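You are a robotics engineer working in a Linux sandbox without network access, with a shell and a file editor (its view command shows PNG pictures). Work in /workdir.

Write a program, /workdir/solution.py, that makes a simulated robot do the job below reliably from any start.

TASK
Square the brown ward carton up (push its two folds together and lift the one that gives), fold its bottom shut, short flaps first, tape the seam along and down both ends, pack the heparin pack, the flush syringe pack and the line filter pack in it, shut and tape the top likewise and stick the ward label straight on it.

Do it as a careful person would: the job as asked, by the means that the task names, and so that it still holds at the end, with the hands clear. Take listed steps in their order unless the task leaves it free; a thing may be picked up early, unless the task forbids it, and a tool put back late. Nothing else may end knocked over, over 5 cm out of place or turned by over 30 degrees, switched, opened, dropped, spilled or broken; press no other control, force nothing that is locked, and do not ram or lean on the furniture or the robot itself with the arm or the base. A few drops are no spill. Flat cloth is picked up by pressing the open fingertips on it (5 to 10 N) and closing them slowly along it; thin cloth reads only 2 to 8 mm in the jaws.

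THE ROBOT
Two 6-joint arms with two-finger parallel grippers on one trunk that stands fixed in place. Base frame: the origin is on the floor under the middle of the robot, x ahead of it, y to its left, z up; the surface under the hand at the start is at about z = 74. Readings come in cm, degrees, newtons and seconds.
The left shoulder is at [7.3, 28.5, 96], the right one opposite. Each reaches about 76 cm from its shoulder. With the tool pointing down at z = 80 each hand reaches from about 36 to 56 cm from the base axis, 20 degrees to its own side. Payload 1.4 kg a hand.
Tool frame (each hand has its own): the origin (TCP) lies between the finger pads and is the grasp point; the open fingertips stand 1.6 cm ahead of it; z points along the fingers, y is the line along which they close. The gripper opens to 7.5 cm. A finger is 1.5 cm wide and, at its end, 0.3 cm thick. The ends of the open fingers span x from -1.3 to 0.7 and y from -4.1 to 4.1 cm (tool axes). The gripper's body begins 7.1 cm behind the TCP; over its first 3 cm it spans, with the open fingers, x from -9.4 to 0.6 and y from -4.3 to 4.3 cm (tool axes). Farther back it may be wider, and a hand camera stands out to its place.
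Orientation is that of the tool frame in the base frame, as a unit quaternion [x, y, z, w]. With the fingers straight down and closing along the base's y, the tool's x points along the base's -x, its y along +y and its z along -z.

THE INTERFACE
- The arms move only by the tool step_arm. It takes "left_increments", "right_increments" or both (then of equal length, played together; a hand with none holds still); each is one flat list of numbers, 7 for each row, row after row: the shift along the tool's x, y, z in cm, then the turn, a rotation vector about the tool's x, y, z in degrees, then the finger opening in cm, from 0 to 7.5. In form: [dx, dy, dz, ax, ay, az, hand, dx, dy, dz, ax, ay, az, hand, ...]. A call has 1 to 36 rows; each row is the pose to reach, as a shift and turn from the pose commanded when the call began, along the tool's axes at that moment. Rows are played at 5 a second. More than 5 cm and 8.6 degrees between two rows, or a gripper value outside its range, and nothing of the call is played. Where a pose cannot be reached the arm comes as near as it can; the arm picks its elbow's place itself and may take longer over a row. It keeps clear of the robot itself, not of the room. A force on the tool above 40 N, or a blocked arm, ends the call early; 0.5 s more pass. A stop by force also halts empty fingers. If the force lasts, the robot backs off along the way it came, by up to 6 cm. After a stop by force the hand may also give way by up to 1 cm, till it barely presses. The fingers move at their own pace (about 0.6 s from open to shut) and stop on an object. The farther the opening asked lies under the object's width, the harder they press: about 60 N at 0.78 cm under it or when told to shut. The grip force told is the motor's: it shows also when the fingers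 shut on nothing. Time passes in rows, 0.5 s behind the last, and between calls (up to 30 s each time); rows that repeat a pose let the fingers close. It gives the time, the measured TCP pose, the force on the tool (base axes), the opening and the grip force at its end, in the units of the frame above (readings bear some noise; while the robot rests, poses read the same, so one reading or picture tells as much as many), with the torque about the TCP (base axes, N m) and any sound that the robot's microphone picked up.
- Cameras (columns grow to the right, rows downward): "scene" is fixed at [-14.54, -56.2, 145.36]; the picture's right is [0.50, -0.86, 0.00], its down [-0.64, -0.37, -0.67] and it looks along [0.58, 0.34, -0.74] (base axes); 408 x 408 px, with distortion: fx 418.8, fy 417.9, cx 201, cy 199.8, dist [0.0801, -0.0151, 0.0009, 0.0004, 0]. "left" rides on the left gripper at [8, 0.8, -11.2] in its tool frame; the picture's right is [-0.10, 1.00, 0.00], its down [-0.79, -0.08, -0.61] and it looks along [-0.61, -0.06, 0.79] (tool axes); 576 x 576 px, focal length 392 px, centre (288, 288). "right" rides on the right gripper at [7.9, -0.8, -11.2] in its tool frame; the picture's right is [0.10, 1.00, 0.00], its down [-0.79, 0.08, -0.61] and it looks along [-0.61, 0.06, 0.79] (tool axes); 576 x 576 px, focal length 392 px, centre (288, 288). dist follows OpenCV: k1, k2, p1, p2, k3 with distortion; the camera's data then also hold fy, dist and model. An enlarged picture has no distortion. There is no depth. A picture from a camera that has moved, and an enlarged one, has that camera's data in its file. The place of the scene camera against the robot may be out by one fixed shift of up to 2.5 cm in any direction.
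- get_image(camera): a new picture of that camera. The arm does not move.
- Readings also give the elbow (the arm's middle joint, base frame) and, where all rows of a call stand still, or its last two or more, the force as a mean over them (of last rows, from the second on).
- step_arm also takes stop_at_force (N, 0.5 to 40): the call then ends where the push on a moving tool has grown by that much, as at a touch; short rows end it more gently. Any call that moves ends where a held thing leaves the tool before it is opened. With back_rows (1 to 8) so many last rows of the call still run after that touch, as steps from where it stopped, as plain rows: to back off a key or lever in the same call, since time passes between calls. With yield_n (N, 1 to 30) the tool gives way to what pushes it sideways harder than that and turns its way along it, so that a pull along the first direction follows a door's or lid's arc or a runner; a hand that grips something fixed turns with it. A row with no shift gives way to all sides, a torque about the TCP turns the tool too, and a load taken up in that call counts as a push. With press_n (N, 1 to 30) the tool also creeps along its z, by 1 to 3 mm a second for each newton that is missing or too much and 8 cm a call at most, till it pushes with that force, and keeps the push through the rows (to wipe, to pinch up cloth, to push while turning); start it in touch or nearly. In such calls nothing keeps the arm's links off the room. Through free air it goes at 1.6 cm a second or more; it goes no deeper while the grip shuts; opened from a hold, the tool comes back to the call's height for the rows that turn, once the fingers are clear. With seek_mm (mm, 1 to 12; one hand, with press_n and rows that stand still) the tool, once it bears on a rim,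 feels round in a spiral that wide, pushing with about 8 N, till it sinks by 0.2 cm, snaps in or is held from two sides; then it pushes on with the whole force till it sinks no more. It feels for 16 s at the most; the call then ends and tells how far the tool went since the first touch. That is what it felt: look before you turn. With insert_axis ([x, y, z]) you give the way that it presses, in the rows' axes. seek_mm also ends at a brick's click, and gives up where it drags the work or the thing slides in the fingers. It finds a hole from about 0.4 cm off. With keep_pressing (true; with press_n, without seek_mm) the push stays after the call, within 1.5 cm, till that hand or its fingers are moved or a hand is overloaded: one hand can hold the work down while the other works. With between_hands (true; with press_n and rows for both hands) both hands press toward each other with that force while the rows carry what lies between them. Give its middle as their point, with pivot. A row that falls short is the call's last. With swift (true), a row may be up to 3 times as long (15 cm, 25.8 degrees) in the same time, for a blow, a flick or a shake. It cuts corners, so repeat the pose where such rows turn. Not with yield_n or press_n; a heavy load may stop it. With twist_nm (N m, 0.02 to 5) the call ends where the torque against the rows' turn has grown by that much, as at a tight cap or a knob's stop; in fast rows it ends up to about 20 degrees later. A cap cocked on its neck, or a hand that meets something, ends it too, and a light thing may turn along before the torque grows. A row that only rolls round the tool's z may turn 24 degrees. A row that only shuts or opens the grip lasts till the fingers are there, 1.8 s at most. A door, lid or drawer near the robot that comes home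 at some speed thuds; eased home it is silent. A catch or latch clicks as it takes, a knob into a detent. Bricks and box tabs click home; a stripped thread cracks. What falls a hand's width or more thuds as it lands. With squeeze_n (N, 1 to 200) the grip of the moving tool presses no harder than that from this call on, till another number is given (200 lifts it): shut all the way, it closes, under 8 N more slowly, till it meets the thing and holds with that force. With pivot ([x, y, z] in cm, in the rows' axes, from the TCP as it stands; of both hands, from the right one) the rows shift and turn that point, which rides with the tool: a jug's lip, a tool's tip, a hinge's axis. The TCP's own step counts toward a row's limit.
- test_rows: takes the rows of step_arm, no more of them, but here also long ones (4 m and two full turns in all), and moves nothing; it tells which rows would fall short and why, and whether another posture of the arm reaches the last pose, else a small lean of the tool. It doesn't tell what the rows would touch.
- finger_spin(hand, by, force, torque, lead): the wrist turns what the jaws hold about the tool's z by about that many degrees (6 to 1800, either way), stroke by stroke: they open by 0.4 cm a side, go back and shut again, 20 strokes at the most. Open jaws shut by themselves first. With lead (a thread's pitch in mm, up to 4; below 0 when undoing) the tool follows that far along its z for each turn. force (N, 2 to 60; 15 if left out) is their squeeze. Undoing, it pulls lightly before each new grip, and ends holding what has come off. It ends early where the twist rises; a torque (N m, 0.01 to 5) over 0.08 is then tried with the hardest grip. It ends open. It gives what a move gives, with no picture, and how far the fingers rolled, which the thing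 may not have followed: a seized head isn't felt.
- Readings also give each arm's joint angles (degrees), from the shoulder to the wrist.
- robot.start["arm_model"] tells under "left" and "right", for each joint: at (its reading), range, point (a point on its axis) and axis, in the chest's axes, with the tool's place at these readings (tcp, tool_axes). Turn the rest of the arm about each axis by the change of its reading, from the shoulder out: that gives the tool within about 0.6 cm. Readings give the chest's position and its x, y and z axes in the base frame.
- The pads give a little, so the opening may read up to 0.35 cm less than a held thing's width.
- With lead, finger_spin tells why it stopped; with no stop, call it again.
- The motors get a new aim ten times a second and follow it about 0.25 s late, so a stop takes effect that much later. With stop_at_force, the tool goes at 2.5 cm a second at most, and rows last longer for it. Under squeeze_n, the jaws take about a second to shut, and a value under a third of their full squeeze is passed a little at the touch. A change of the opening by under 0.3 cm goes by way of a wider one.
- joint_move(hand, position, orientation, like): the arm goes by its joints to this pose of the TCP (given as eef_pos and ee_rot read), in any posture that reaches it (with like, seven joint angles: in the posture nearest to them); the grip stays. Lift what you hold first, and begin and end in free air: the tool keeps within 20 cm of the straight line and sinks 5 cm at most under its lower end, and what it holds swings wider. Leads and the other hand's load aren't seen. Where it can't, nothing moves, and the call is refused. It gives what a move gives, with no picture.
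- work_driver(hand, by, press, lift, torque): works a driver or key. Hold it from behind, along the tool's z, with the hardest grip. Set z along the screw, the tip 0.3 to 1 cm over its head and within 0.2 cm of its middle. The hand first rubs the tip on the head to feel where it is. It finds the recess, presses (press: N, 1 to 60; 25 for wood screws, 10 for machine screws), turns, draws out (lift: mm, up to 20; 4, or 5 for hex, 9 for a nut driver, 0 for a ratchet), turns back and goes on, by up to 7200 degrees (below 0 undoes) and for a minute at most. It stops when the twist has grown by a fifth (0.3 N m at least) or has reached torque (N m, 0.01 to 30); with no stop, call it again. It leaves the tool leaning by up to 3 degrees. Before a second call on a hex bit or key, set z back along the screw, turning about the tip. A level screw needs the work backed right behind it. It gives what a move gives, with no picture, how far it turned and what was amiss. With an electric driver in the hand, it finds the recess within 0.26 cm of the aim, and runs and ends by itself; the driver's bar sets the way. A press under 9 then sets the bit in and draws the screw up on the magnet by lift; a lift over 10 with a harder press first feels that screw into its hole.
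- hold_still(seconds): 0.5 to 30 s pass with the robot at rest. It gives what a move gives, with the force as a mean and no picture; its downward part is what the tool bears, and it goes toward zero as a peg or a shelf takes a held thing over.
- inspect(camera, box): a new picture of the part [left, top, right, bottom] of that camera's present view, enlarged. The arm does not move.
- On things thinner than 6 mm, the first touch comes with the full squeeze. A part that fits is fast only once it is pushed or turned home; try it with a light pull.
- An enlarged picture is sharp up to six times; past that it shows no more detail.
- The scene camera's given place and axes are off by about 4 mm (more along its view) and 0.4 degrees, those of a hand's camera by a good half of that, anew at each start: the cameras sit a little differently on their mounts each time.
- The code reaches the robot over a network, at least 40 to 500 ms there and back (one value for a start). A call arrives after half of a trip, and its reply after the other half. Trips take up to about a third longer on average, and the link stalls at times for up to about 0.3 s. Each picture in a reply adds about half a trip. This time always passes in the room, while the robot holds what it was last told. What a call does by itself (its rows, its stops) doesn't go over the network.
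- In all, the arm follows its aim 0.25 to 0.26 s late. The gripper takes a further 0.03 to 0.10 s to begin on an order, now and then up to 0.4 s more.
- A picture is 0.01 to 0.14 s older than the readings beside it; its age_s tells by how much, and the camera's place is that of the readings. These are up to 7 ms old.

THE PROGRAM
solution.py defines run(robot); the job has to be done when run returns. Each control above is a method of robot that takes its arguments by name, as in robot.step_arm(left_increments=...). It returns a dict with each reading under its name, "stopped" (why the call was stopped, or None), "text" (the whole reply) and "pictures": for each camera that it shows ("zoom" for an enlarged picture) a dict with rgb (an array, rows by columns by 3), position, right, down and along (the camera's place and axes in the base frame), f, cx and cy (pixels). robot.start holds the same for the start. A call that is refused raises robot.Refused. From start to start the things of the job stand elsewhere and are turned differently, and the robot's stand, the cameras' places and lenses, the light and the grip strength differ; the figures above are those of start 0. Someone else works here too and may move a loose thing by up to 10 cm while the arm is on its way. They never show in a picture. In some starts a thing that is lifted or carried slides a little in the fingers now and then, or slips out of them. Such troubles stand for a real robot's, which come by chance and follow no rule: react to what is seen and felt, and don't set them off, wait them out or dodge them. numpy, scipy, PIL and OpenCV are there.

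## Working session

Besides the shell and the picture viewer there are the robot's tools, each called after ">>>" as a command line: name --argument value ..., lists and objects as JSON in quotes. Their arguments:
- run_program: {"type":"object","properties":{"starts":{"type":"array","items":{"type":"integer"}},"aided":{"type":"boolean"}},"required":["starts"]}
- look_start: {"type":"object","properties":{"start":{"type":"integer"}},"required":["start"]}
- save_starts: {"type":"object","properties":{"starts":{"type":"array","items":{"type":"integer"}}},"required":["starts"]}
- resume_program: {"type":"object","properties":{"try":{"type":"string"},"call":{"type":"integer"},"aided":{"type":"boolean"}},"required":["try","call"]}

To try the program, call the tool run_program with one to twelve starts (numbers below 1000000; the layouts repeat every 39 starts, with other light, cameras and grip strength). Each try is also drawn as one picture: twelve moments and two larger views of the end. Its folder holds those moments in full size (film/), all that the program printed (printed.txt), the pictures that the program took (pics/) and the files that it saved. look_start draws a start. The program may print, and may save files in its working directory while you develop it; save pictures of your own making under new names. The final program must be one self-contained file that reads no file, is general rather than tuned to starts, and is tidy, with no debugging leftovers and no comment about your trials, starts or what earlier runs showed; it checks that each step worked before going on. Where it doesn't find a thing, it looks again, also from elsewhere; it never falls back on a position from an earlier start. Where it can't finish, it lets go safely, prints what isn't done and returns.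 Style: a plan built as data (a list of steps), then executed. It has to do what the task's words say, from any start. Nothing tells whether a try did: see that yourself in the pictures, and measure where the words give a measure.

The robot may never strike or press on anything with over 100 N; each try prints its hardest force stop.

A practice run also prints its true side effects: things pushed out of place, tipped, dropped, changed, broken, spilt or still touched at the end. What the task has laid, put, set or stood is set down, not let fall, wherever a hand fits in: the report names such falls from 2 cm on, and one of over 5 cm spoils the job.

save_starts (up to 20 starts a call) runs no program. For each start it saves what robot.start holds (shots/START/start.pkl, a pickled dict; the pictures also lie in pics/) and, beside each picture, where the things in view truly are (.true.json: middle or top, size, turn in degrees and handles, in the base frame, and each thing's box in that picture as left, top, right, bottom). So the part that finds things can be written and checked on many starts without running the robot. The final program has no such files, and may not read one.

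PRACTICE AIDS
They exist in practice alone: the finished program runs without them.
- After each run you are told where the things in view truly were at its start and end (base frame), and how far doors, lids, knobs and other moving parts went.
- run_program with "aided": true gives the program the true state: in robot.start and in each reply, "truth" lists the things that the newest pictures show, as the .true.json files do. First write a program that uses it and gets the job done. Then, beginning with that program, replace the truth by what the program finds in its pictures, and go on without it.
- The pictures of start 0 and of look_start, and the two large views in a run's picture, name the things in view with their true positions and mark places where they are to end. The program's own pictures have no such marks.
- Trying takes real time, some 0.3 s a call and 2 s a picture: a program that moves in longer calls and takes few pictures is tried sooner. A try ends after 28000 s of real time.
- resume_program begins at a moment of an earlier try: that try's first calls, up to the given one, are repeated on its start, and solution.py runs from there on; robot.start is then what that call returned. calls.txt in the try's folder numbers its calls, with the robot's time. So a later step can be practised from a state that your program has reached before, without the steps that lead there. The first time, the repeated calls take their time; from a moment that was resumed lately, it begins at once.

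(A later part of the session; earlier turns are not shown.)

View /workdir/tmp/m.png

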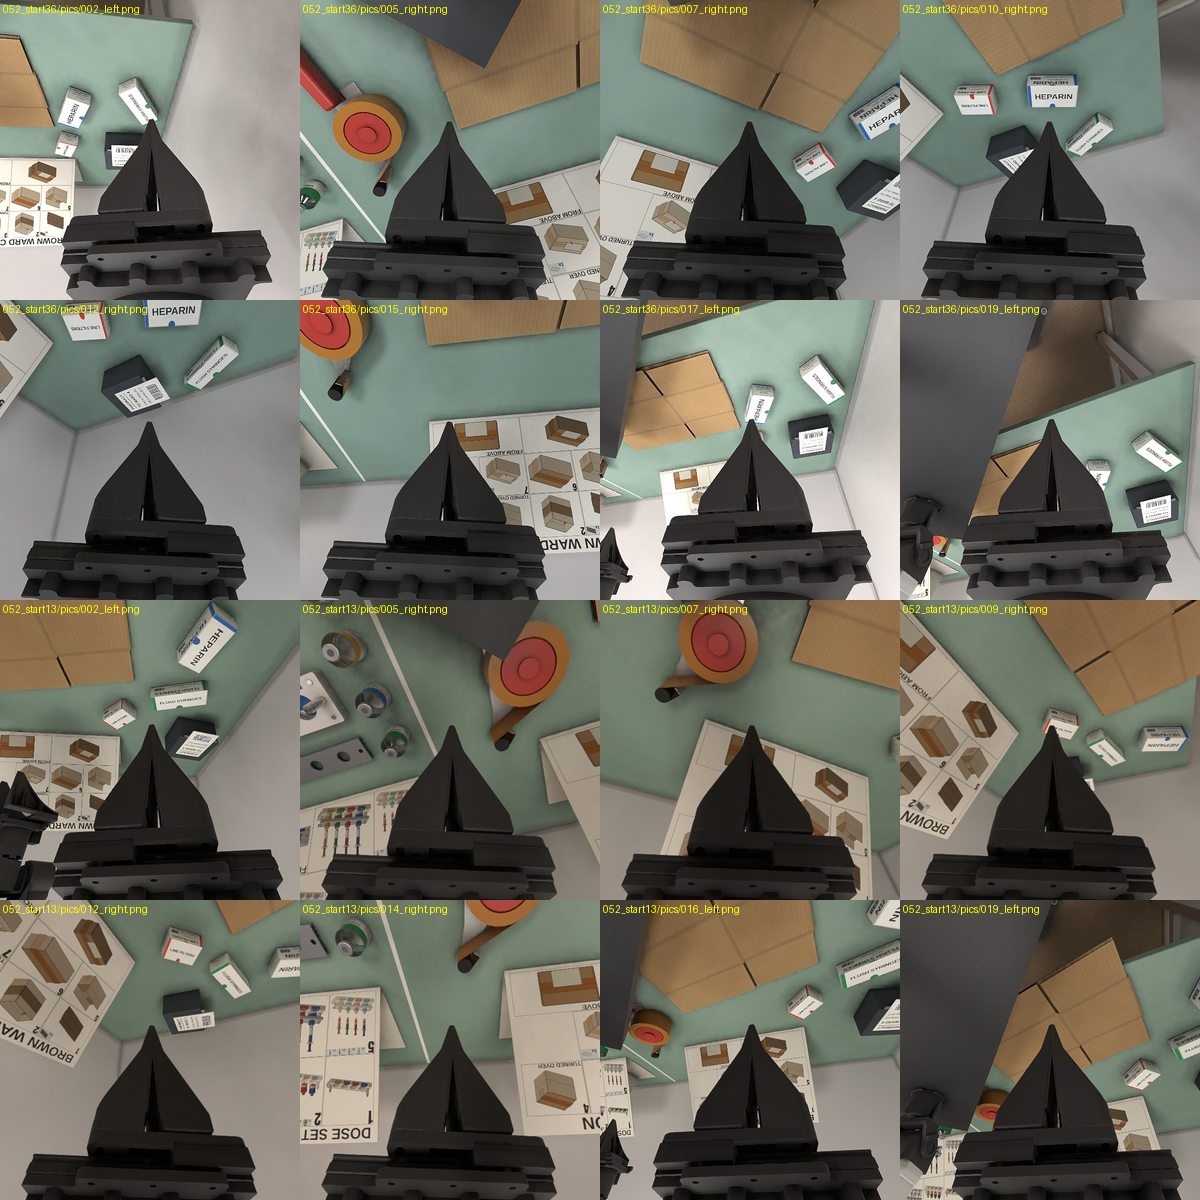

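```bash
cd /workdir && ls -la . src dev tmp old/dev1 && wc -l src/*.py && cat src/a_geometry.py
```

```text
.:
total 108
drwxr-xr-x 11 agent agent  4096 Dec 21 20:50 .
drwxr-xr-x 22 root  root   4096 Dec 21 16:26 ..
drwxr-xr-x  2 agent agent  4096 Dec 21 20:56 __pycache__
-rw-r--r--  1 agent agent 27177 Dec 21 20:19 data.pkl
drwxr-xr-x  2 agent agent  4096 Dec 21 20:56 dev
drwxr-xr-x  4 agent agent  4096 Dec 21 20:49 old
drwxr-xr-x  2 agent agent  4096 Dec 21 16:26 pics
drwxr-xr-x 62 agent agent  4096 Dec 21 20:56 runs
drwxr-xr-x 41 agent agent  4096 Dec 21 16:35 shots
-rw-r--r--  1 agent agent 35742 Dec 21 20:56 solution.py
drwxr-xr-x  2 agent agent  4096 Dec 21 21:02 src
drwxr-xr-x  3 agent agent  4096 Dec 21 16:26 start0
drwxr-xr-x  2 agent agent  4096 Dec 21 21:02 tmp

dev:
total 28
drwxr-xr-x  2 agent agent 4096 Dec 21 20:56 .
drwxr-xr-x 11 agent agent 4096 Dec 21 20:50 ..
-rw-r--r--  1 agent agent 2462 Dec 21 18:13 dry.py
-rw-r--r--  1 agent agent 1955 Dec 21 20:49 harness.py
-rwxr-xr-x  1 agent agent  107 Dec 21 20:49 mk.sh
-rw-r--r--  1 agent agent  465 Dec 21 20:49 v3.py
-rw-r--r--  1 agent agent 1536 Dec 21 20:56 v4.py

old/dev1:
total 208
drwxr-xr-x 2 agent agent 4096 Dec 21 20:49 .
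drwxr-xr-x 4 agent agent 4096 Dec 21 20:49 ..
-rw-r--r-- 1 agent agent 7617 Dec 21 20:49 base.py
-rwxr-xr-x 1 agent agent  106 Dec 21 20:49 build.sh
-rw-r--r-- 1 agent agent 2462 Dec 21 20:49 dry.py
-rw-r--r-- 1 agent agent  894 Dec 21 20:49 e1.py
-rw-r--r-- 1 agent agent  647 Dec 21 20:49 e2.py
-rw-r--r-- 1 agent agent 2062 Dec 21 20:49 e3.py
-rw-r--r-- 1 agent agent 2310 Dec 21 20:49 e4.py
-rw-r--r-- 1 agent agent 2384 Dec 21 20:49 e5.py
-rw-r--r-- 1 agent agent 1181 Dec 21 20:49 e6.py
-rw-r--r-- 1 agent agent 1112 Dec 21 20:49 e7.py
-rw-r--r-- 1 agent agent 1101 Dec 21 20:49 e8.py
-rw-r--r-- 1 agent agent  892 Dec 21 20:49 e9.py
-rw-r--r-- 1 agent agent 2578 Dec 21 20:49 f1.py
-rw-r--r-- 1 agent agent 1698 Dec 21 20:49 f2.py
-rw-r--r-- 1 agent agent 1345 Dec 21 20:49 f3.py
-rw-r--r-- 1 agent agent 1579 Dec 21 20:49 f4.py
-rw-r--r-- 1 agent agent 1448 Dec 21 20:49 f5.py
-rw-r--r-- 1 agent agent  151 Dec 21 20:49 f6.py
-rw-r--r-- 1 agent agent  404 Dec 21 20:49 f7.py
-rw-r--r-- 1 agent agent  293 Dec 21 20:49 f8.py
-rw-r--r-- 1 agent agent 2769 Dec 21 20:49 flip.py
-rw-r--r-- 1 agent agent 1444 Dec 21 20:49 fold.py
-rw-r--r-- 1 agent agent  997 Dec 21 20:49 fold2.py
-rw-r--r-- 1 agent agent 1021 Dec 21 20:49 fold3.py
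-rw-r--r-- 1 agent agent 1677 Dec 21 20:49 g1.py
-rw-r--r-- 1 agent agent 1001 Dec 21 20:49 g2.py
-rw-r--r-- 1 agent agent 1026 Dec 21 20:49 g3.py
-rw-r--r-- 1 agent agent 3169 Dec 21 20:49 gun.py
-rw-r--r-- 1 agent agent 2321 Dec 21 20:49 kin.py
-rw-r--r-- 1 agent agent  943 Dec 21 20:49 kin0.py
-rw-r--r-- 1 agent agent  545 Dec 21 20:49 l1.py
-rw-r--r-- 1 agent agent 1297 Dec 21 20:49 l2.py
-rw-r--r-- 1 agent agent 5430 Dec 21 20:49 lab.py
-rwxr-xr-x 1 agent agent  142 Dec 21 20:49 mk.sh
-rw-r--r-- 1 agent agent  655 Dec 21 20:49 p1.py
-rw-r--r-- 1 agent agent 1295 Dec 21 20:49 p2.py
-rw-r--r-- 1 agent agent  681 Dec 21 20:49 p3.py
-rw-r--r-- 1 agent agent 2258 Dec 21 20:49 s1.py
-rw-r--r-- 1 agent agent 2343 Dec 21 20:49 s2.py
-rw-r--r-- 1 agent agent 1424 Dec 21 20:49 s3.py
-rw-r--r-- 1 agent agent 1228 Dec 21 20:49 s4.py
-rw-r--r-- 1 agent agent  765 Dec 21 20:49 t1.py
-rw-r--r-- 1 agent agent 1326 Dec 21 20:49 t2.py
-rw-r--r-- 1 agent agent 1125 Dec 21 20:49 t3.py
-rw-r--r-- 1 agent agent 1166 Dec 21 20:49 t4.py
-rw-r--r-- 1 agent agent 1757 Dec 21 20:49 twist.py
-rw-r--r-- 1 agent agent  965 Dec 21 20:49 v1.py
-rw-r--r-- 1 agent agent 1422 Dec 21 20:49 v2.py

src:
total 60
drwxr-xr-x  2 agent agent  4096 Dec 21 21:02 .
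drwxr-xr-x 11 agent agent  4096 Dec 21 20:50 ..
-rw-r--r--  1 agent agent  7827 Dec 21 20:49 a_geometry.py
-rw-r--r--  1 agent agent  7190 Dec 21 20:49 b_driver.py
-rw-r--r--  1 agent agent  4593 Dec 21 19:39 c_room.py
-rw-r--r--  1 agent agent 12783 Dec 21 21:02 d_vision.py
-rw-r--r--  1 agent agent  8422 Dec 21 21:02 e_things.py

tmp:
total 7528
drwxr-xr-x  2 agent agent    4096 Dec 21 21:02 .
drwxr-xr-x 11 agent agent    4096 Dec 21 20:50 ..
-rw-r--r--  1 agent agent   50068 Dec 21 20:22 cal1.pkl
-rw-r--r--  1 agent agent    1515 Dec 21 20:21 cal1.py
-rw-r--r--  1 agent agent   70531 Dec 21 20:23 cal2.pkl
-rw-r--r--  1 agent agent    1076 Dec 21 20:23 cal2.py
-rw-r--r--  1 agent agent    1606 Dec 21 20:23 cal3.py
-rw-r--r--  1 agent agent 1331639 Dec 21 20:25 cal4.pkl
-rw-r--r--  1 agent agent     756 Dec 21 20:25 cal4.py
-rw-r--r--  1 agent agent    1994 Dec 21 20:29 cal5.py
-rw-r--r--  1 agent agent    2558 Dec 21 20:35 cal6.py
-rw-r--r--  1 agent agent     681 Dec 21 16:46 draw.py
-rw-r--r--  1 agent agent     190 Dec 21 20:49 env.py
-rw-r--r--  1 agent agent     978 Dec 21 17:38 gunreach.py
-rwxr-xr-x  1 agent agent     286 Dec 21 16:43 last.sh
-rw-r--r--  1 agent agent  138454 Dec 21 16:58 lay.pkl
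-rw-r--r--  1 agent agent    1601 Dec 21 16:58 lay.py
-rw-r--r--  1 agent agent 1848057 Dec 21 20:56 m.png
-rw-r--r--  1 agent agent 1752492 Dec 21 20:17 m2.png
-rw-r--r--  1 agent agent 2392498 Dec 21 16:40 m3.png
-rw-r--r--  1 agent agent    1401 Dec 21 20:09 map1.py
-rw-r--r--  1 agent agent     680 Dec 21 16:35 mont.py
-rwxr-xr-x  1 agent agent     115 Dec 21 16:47 p.sh
-rw-r--r--  1 agent agent    1302 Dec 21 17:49 plan.py
-rw-r--r--  1 agent agent     281 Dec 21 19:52 pre.py
-rw-r--r--  1 agent agent    1231 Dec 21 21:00 probe.py
-rw-r--r--  1 agent agent     395 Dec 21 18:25 r1.py
-rw-r--r--  1 agent agent    1160 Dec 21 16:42 rect.py
-rw-r--r--  1 agent agent    1226 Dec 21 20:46 rect2.py
-rw-r--r--  1 agent agent    1683 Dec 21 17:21 self.py
-rw-r--r--  1 agent agent    2034 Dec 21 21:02 sv1.py
-rw-r--r--  1 agent agent    1410 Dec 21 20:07 top.py
-rw-r--r--  1 agent agent    2200 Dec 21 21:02 vis.py
  215 src/a_geometry.py
  144 src/b_driver.py
   97 src/c_room.py
  217 src/d_vision.py
  151 src/e_things.py
  824 total
import cv2
import numpy as np
from scipy.linalg import block_diag

# ---------------------------------------------------------------- geometry (cm, degrees, newtons)

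X, Y, Z = np.eye(3)
ZERO = np.zeros(3)
TABLE = 74.0


def unit(v):
    v = np.asarray(v, float)
    return v / np.linalg.norm(v)


def cross(a, b):
    return np.array([a[1] * b[2] - a[2] * b[1], a[2] * b[0] - a[0] * b[2], a[0] * b[1] - a[1] * b[0]])


def sin(deg):
    return np.sin(np.radians(deg))


def cos(deg):
    return np.cos(np.radians(deg))


def wrap(deg, period=360):
    return (deg + period / 2) % period - period / 2


def bearing(v):
    return np.degrees(np.arctan2(v[1], v[0]))


def heading(azimuth, elevation=0):
    return np.array([cos(azimuth) * cos(elevation), sin(azimuth) * cos(elevation), sin(elevation)])


def turn(vector):
    """Rotation matrix of a rotation vector."""
    return cv2.Rodrigues(np.radians(np.asarray(vector, float)))[0]


def turn_vector(R):
    return np.degrees(cv2.Rodrigues(np.ascontiguousarray(R))[0].ravel())


def axes(z, x=None, y=None):
    """A frame with this z axis, and its x or y axis as near as can be to the given one."""
    z = unit(z)
    if x is None:
        x = cross(y, z)
    x = unit(x - z * np.dot(x, z))
    return np.column_stack([x, cross(z, x), z])


class Pose:
    def __init__(self, p=ZERO, R=np.eye(3)):
        self.p, self.R = np.array(p, float), np.array(R, float)

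    def __matmul__(self, other):
        return Pose(self.at(other.p), self.R @ other.R)

    def __add__(self, shift):
        return Pose(self.p + shift, self.R)

    def __sub__(self, shift):
        return Pose(self.p - shift, self.R)

    def at(self, *points):
        """Local points in the outer frame."""
        return np.asarray(points[0] if len(points) == 1 else points, float) @ self.R.T + self.p

    def local(self, points):
        return (np.asarray(points, float) - self.p) @ self.R

    def inverse(self):
        return Pose(-self.p @ self.R, self.R.T)

    def turned(self, vector, about):
        R = turn(vector)
        return Pose(about + R @ (self.p - about), R @ self.R)

    def toward(self, other, share):
        return Pose(self.p + (other.p - self.p) * share, self.R @ turn(turn_vector(self.R.T @ other.R) * share))

    def gap(self, other):
        return np.linalg.norm(other.p - self.p), np.linalg.norm(turn_vector(self.R.T @ other.R))

    @property
    def yaw(self):
        return bearing(self.R[:, 0])


def level(x, y, z, yaw):
    return Pose([x, y, z], turn(Z * yaw))


def placing(point, R, at):
    """The pose with axes R whose local point 'at' lies on the given point."""
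    return Pose(point - R @ at, R)


# ---------------------------------------------------------------- the arms

SIDE = {'left': 1, 'right': -1}
OTHER = {'left': 'right', 'right': 'left'}
LIMITS = np.array([[-148, 173], [-88, 118], [2, 175], [-88, 88], [2, 178], [-118, 118]], float)
STIFFNESS = np.array([400, 400, 300, 14, 14, 10.0])
FLANGE = np.array([[0, 0, 1], [0, 1, 0], [-1, 0, 0]], float)
OPEN = 7.5
TIP = np.array([-0.3, 0, 1.6])


def shoulder(hand):
    return np.array([6, 30 * SIDE[hand], 96.0])


def forward(hand, q):
    """The tool's pose, and the places of shoulder, elbow and both wrist joints."""
    s = SIDE[hand]
    R = turn(Z * -s * q[0])
    joints = [shoulder(hand) + R @ [2, 0, 0]]
    for angle, link in ((q[1], [0, 0, 26.4]), (q[2] - 90, [24.5, 0, 6]), (q[3], [7.4, 0, 0])):
        R = R @ turn(Y * angle)
        joints.append(joints[-1] + R @ link)
    R = R @ turn(Z * s * (q[4] - 90)) @ turn(X * -s * q[5])
    return Pose(joints[-1] + R @ [16.63, 0, -4.4], R @ FLANGE), joints


def inverse(hand, pose):
    """Joint angles for a pose, and how many degrees they keep from their ends (below 0: out of reach)."""
    s, upper, fore = SIDE[hand], 26.4, 25.22
    w = pose.at(-4.4, 0, -16.63) - shoulder(hand)
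    azimuth = bearing(w)
    R = turn(Z * -azimuth) @ pose.R @ FLANGE.T
    yaw = np.degrees(np.arcsin(np.clip(R[1, 0], -1, 1)))
    pitch = (bearing([R[0, 0], -R[2, 0]]) + 90) % 360 - 90
    R = turn(Z * -yaw) @ turn(Y * -pitch) @ R
    out, up = np.hypot(w[0], w[1]) - 2 - 7.4 * cos(pitch), w[2] + 7.4 * sin(pitch)
    span = np.hypot(out, up)
    bend = np.degrees(np.arccos(np.clip((span ** 2 - upper ** 2 - fore ** 2) / (2 * upper * fore), -1, 1)))
    lean = bearing([up, out]) - bearing([upper + fore * cos(bend), fore * sin(bend)])
    q = np.array([-s * azimuth, lean, bend + 13.76, pitch - lean - bend + 76.24, 90 + s * yaw, -s * bearing(R[1:, 1])])
    return q, min((q - LIMITS[:, 0]).min(), (LIMITS[:, 1] - q).min(), 8 * (upper + fore - span))


def jacobian(hand, q):
    """Shift and turn of the tool for one degree of each joint."""
    here = forward(hand, q)[0]
    moved = [forward(hand, q + step)[0] for step in np.eye(6) * 0.05]
    return np.array([np.r_[m.p - here.p, turn_vector(m.R @ here.R.T)] for m in moved]).T / 0.05


def pushing(hand, pose, force, at=TIP, twist=ZERO):
    """The pose to command so that the soft arm, standing at 'pose', pushes with this force at a point of the tool."""
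    q = inverse(hand, pose)[0]
    torque = jacobian(hand, q).T @ np.r_[np.asarray(force) * 0.573, cross(pose.R @ at, force) * 0.01 + twist]
    return forward(hand, q + np.degrees(torque / STIFFNESS))[0]


def hand_balls(opening):
    """Balls (x, y, z, radius) in the tool frame that fill fingers, gripper and camera."""
    finger = [(-0.3, 0.15, 1.4, 0.2), (0.2, 0.3, 0, 0.4), (-1.2, 0.3, 0, 0.4), (0.1, 0.5, -2.7, 0.5), (-3, 0.6, -1.8, 0.6),
              (-5.2, 0.5, -3.2, 0.5), (-3, 1, -4, 1), (0, 0.6, -5.6, 0.6), (-8.8, 0.6, -6, 0.6), (-4.4, 1.1, -5.6, 1.2)]
    balls = [(x, s * (opening / 2 + y), z, r) for x, y, z, r in finger for s in (1, -1)]
    balls += [(x, y, -8.6, 1.6) for x in (-7.9, -4.4, -0.9) for y in (-2.8, 0, 2.8)]
    return np.array(balls + [(-4.4, 0, -12.5, 3.3), (2, 0, -11.8, 1.2), (5, 0, -11.8, 1.2), (8.6, 0, -12, 2.3)])


def arm_balls(hand, pose, opening):
    """Balls in the base frame that fill the hand and the arm from its elbow on."""
    balls = hand_balls(opening)
    _, elbow, pitch, yaw = forward(hand, inverse(hand, pose)[0])[1]
    links = [(*yaw, 3.9), (*pitch, 4)] + [(*(pitch + (elbow - pitch) * share), 3.5) for share in (0.25, 0.5, 0.75, 1)]
    return np.vstack([np.column_stack([pose.at(balls[:, :3]), balls[:, 3]]), links])


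CUBE = np.array([[x, y, z] for x in (-0.5, 0.5) for y in (-0.5, 0.5) for z in (-0.5, 0.5)])


class Box:
    def __init__(self, pose, size):
        self.pose, self.size = pose, np.array(size, float)

    def corners(self):
        return self.pose.at(CUBE * self.size)

    def hides(self, eye, points):
        """Which of the points lie behind the box as seen from the eye."""
        start = self.pose.local(eye)
        ray = self.pose.local(points) - start + 1e-9
        one, two = (-self.size / 2 - start) / ray, (self.size / 2 - start) / ray
        enters, leaves = np.minimum(one, two).max(axis=1), np.maximum(one, two).min(axis=1)
        return (enters < leaves) & (leaves > 0) & (enters < 1 - 0.6 / np.linalg.norm(ray, axis=1))

    def distance(self, balls):
        beyond = np.abs(self.pose.local(balls[:, :3])) - self.size / 2
        return (np.linalg.norm(np.maximum(beyond, 0), axis=1) + np.minimum(beyond.max(axis=1), 0) - balls[:, 3]).min()


class Drum(Box):
    """A cylinder about the z axis."""
    RING = np.array([[cos(a) / 2, sin(a) / 2, z] for a in range(0, 360, 15) for z in (-0.5, 0.5)])

    def corners(self):
        return self.pose.at(self.RING * self.size)


TRUNK = {'crossbar': Box(Pose([4.25, 0, 81.7]), (26.5, 88, 8.5)),
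         'mast': Box(Pose([-3, 0, 120]), (10, 10, 80)),
         'left base': Box(Pose([6, 30, 91]), (12, 12, 16)),
         'right base': Box(Pose([6, -30, 91]), (12, 12, 16))}
```

```bash
cd /workdir && cat src/b_driver.py src/c_room.py
```

```text
# ---------------------------------------------------------------- moving the arms

class Trouble(Exception):
    """A step did not go as planned."""


class Calibration:
    """How far each arm truly stands from its readings: six joints, the camera's mount (turn, shift) and the arm's foot."""
    PART = {'left': slice(0, 15), 'right': slice(15, 30)}
    AT_FIRST = np.tile([1.5, 1, 1, 2.5, 2.5, 2.5] + [0.3] * 3 + [0.25] * 3 + [0.3] * 3, 2)
    DRIFT = np.tile([0.06] * 3 + [0.15] * 3 + [0] * 6 + [0.04] * 3, 2)
    EACH_VIEW = np.array([0.35] * 3 + [0.15] * 3)

    def __init__(self):
        self.offset, self.doubt = np.zeros(30), np.diag(self.AT_FIRST ** 2)

    def true(self, hand, pose, sign=1):
        """The true pose for one that is read; with sign -1, the other way round."""
        offset, q = sign * self.offset[self.PART[hand]], inverse(hand, pose)[0]
        read, true = forward(hand, q)[0], forward(hand, q + offset[:6])[0]
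        return Pose(pose.p + true.p - read.p + offset[12:], true.R @ read.R.T @ pose.R)

    def mount(self, hand, given):
        offset = self.offset[self.PART[hand]]
        return Pose(given.p + offset[9:12], turn(offset[6:9]) @ given.R)

    def slopes(self, hand, tool, camera):
        """How each offset turns a camera about the tool's point, and shifts it."""
        lever = np.radians([cross(axis, tool.p - camera.p) for axis in tool.R.T]).T
        none, slopes = np.zeros((3, 3)), np.zeros((6, 30))
        slopes[:, self.PART[hand]] = np.hstack([np.roll(jacobian(hand, inverse(hand, tool)[0]), 3, axis=0),
                                                np.block([[tool.R, none, none], [lever, tool.R, np.eye(3)]])])
        return slopes


class Arms:
    """Plays paths of (pose, opening) on the robot and keeps track of what was commanded. All poses are true ones."""

    def __init__(self, robot):
        self.robot, self.reading, self.calibration = robot, robot.start, Calibration()
        self.sent = {hand: self.read(hand) for hand in SIDE}
        self.command = dict(self.sent)
        self.opening = {hand: min(OPEN, self.width(hand) + 0.1) for hand in SIDE}

    def read(self, hand):
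        return Pose(self.reading[hand + '_eef_pos'], forward(hand, np.delete(self.reading[hand + '_joint angles'], 2))[0].R)

    def pose(self, hand):
        return self.calibration.true(hand, self.read(hand))

    def width(self, hand):
        return self.reading[hand + '_gripper_width']

    def force(self, hand):
        return np.array(self.reading.get(hand + '_mean force', self.reading[hand + '_ft_force']))

    def call(self, name, **arguments):
        reply = getattr(self.robot, name)(**arguments)
        if 'left_eef_pos' in reply:
            self.reading = reply
        return reply

    def refined(self, paths):
        """The paths at equal length, in steps that one row can take."""
        fine, last = {hand: [] for hand in paths}, dict(self.command)
        for k in range(max(map(len, paths.values()))):
            step = {hand: path[min(k, len(path) - 1)] for hand, path in paths.items()}
            count = 1 + int(max((np.array(last[hand].gap(pose)) / (4.6, 8.1)).max() for hand, (pose, _) in step.items()))
            for hand, (pose, opening) in step.items():
                fine[hand] += [(last[hand].toward(pose, (n + 1) / count), opening) for n in range(count)]
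                last[hand] = pose
        return fine

    def play(self, paths, **options):
        """Plays one path for each named hand, together. Returns True if it was stopped by a touch that was asked for."""
        paths = self.refined(paths)
        for first in range(0, max(map(len, paths.values())), 36):
            rows, ends = {}, {}
            for hand, path in paths.items():
                part = [(self.calibration.true(hand, pose, -1), opening) for pose, opening in path[first:first + 36]]
                start = self.sent[hand]
                rows[hand + '_increments'] = [round(float(number), 4) for pose, opening in part for number in
                                              (*start.local(pose.p), *turn_vector(start.R.T @ pose.R), opening)]
                ends[hand] = path[first + len(part) - 1][0], *part[-1]
            reply = self.call('step_arm', **rows, **options)
            for hand, end in ends.items():
                self.command[hand], self.sent[hand], self.opening[hand] = end
            short = [line for line in reply['text'].splitlines() if 'out of reach' in line]
            if reply['stopped'] or short:
                for hand in paths:
                    if reply['stopped'] or any(line.startswith(hand) for line in short):
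                        self.command[hand], self.sent[hand] = self.pose(hand), self.read(hand)
                if short or 'stop_at_force' not in options:
                    raise Trouble(reply['stopped'] or short[0])
                return True
        return False

    def line(self, hand, *goals, opening=None, speed=3.0, spin=7.0, rows=1):
        """A path of straight pieces from the commanded pose through the goals."""
        path, start = [], self.command[hand]
        opening = self.opening[hand] if opening is None else opening
        for goal in goals:
            length, angle = start.gap(goal)
            count = int(np.ceil(max(rows, length / speed, angle / spin)))
            path += [(start.toward(goal, (k + 1) / count), opening) for k in range(count)]
            start = goal
        return path

    def swing(self, hand, *goals, opening=None):
        """A path through the goals along which the joints turn evenly."""
        path, start = [], self.command[hand]
        opening = self.opening[hand] if opening is None else opening
        for goal in goals:
            q0, q1 = inverse(hand, start)[0], inverse(hand, goal)[0]
            count = 1
            while True:
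                poses = [start] + [forward(hand, q0 + (q1 - q0) * k / count)[0] for k in range(1, count)] + [goal]
                worst = max(max(a.gap(b)[0] / 4.2, a.gap(b)[1] / 7.8) for a, b in zip(poses, poses[1:]))
                if worst <= 1:
                    break
                if count > 150:
                    raise Trouble('no smooth way for the %s hand' % hand)
                count = int(np.ceil(count * worst))
            path += [(pose, opening) for pose in poses[1:]]
            start = goal
        return path

    def move(self, hand, *goals, opening=None, speed=3.0, spin=7.0, rows=1, **options):
        return self.play({hand: self.line(hand, *goals, opening=opening, speed=speed, spin=spin, rows=rows)}, **options)

    def grip(self, hand, opening, squeeze=200):
        self.play({hand: [(self.command[hand], opening)] * 4}, squeeze_n=squeeze)
        return self.width(hand)

    def settle(self, hand, goal, within=0.1, tries=3):
        """Takes out what the soft joints lag behind the goal."""
        for _ in range(tries):
            now = self.pose(hand)
            length, angle = now.gap(goal)
            if length < within and angle < 10 * within:
                break
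            self.move(hand, Pose(self.command[hand].p + goal.p - now.p, goal.R @ now.R.T @ self.command[hand].R))


# ---------------------------------------------------------------- keeping clear of things

def pointing(azimuth, pitch, roll=0):
    """Tool axes for fingers that point this far below the horizon; without roll the camera hangs under them."""
    return axes(heading(azimuth, -pitch), x=heading(azimuth, -pitch - 90)) @ turn(Z * roll)


def radial(hand, point):
    return bearing(point - shoulder(hand))


def between(one, other):
    return (np.linalg.norm(one[:, None, :3] - other[None, :, :3], axis=2) - one[:, None, 3] - other[None, :, 3]).min()


class Mover(Arms):
    """Chooses postures and ways that keep clear of the boxes in self.things."""

    def __init__(self, robot):
        super().__init__(robot)
        self.things = {}
        self.load = {hand: np.zeros((0, 4)) for hand in SIDE}

    def balls(self, hand, pose, opening):
        load = self.load[hand]
        return np.vstack([arm_balls(hand, pose, opening), np.column_stack([pose.at(load[:, :3]), load[:, 3]])])

    def room(self, hand, poses, opening=None, skip=(), other=None, floor=-99):
        """The least clearance (cm) of the arm at these poses, and what limits it. Five degrees of a joint count as 1 cm."""
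        opening = self.opening[hand] if opening is None else opening
        least = min((inverse(hand, pose)[1] / 5, 'reach') for pose in poses)
        if least[0] <= floor:
            return least
        boxes = {name: box for name, box in {**TRUNK, **self.things}.items() if not any(word in name for word in skip)}
        if other is None:
            other = self.balls(OTHER[hand], self.command[OTHER[hand]], self.opening[OTHER[hand]])
        for pose in poses:
            balls = self.balls(hand, pose, opening)
            gaps = [(box.distance(balls), name) for name, box in boxes.items()]
            if 'table' not in skip:
                gaps.append(((balls[:, 2] - balls[:, 3]).min() - TABLE, 'table'))
            if 'arm' not in skip:
                gaps.append((between(balls, other) - 2, 'arm'))
            least = min(least, *gaps)
            if least[0] <= floor:
                break
        return least

    def choose(self, hand, choices, poses, enough=2.5, **options):
        """Of (cost, choice) pairs the choice whose poses have the most room for their cost."""
        best, score = None, -np.inf
        for cost, choice in sorted(choices, key=lambda pair: pair[0]):
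            if enough - cost <= score:
                break
            room, limit = self.room(hand, poses(choice), floor=score + cost, **options)
            if min(room, enough) - cost > score:
                best, score = (choice, room, limit), min(room, enough) - cost
        return best

    def route(self, hand, goal, opening=None, skip=()):
        """A path to the goal that keeps clear of everything."""
        start = self.command[hand]
        wide = max(self.opening[hand], self.opening[hand] if opening is None else opening)
        want = min(2.5, self.room(hand, [start, goal], wide, skip)[0] - 0.3)

        def raised(pose, up, back):
            return pose + (Z * up - pose.R[:, 2] * back)

        lifts = [(0, 0), (5, 0), (0, 6), (6, 6), (12, 0), (12, 8), (20, 6)]
        ways = [(sum(a) + sum(b), [raised(p, *lift) for p, lift in ((start, a), (goal, b)) if any(lift)]) for a in lifts for b in lifts]
        ways = [way for _, way in sorted(ways, key=lambda pair: pair[0])]
        middle = (inverse(hand, start)[0] + inverse(hand, goal)[0]) / 2
        spread = np.random.default_rng(0).normal(size=(150, 6)) * [20, 25, 25, 25, 20, 30]
        for k, q in enumerate(np.clip(middle + spread, LIMITS[:, 0] + 15, LIMITS[:, 1] - 15)):
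            way = ways[k % 25]
            ways.append(way[:1] + [forward(hand, q)[0]] + way[1:])
        best, score = None, -np.inf
        for way in ways:
            if way and self.room(hand, way, wide, skip, floor=max(score, 0))[0] <= max(score, 0):
                continue
            try:
                path = self.swing(hand, *way, goal, opening=opening)
            except Trouble:
                continue
            room = self.room(hand, [pose for pose, _ in path], wide, skip, floor=score)[0]
            if room > score:
                best, score = path, room
            if room >= want:
                break
        if score < min(want, 0.5):
            raise Trouble('no free way for the %s hand (%s)' % (hand, self.room(hand, [start, goal], wide, skip)[1]))
        return best

    def travel(self, hand, goal, opening=None, skip=()):
        self.play({hand: self.route(hand, goal, opening, skip)})
```

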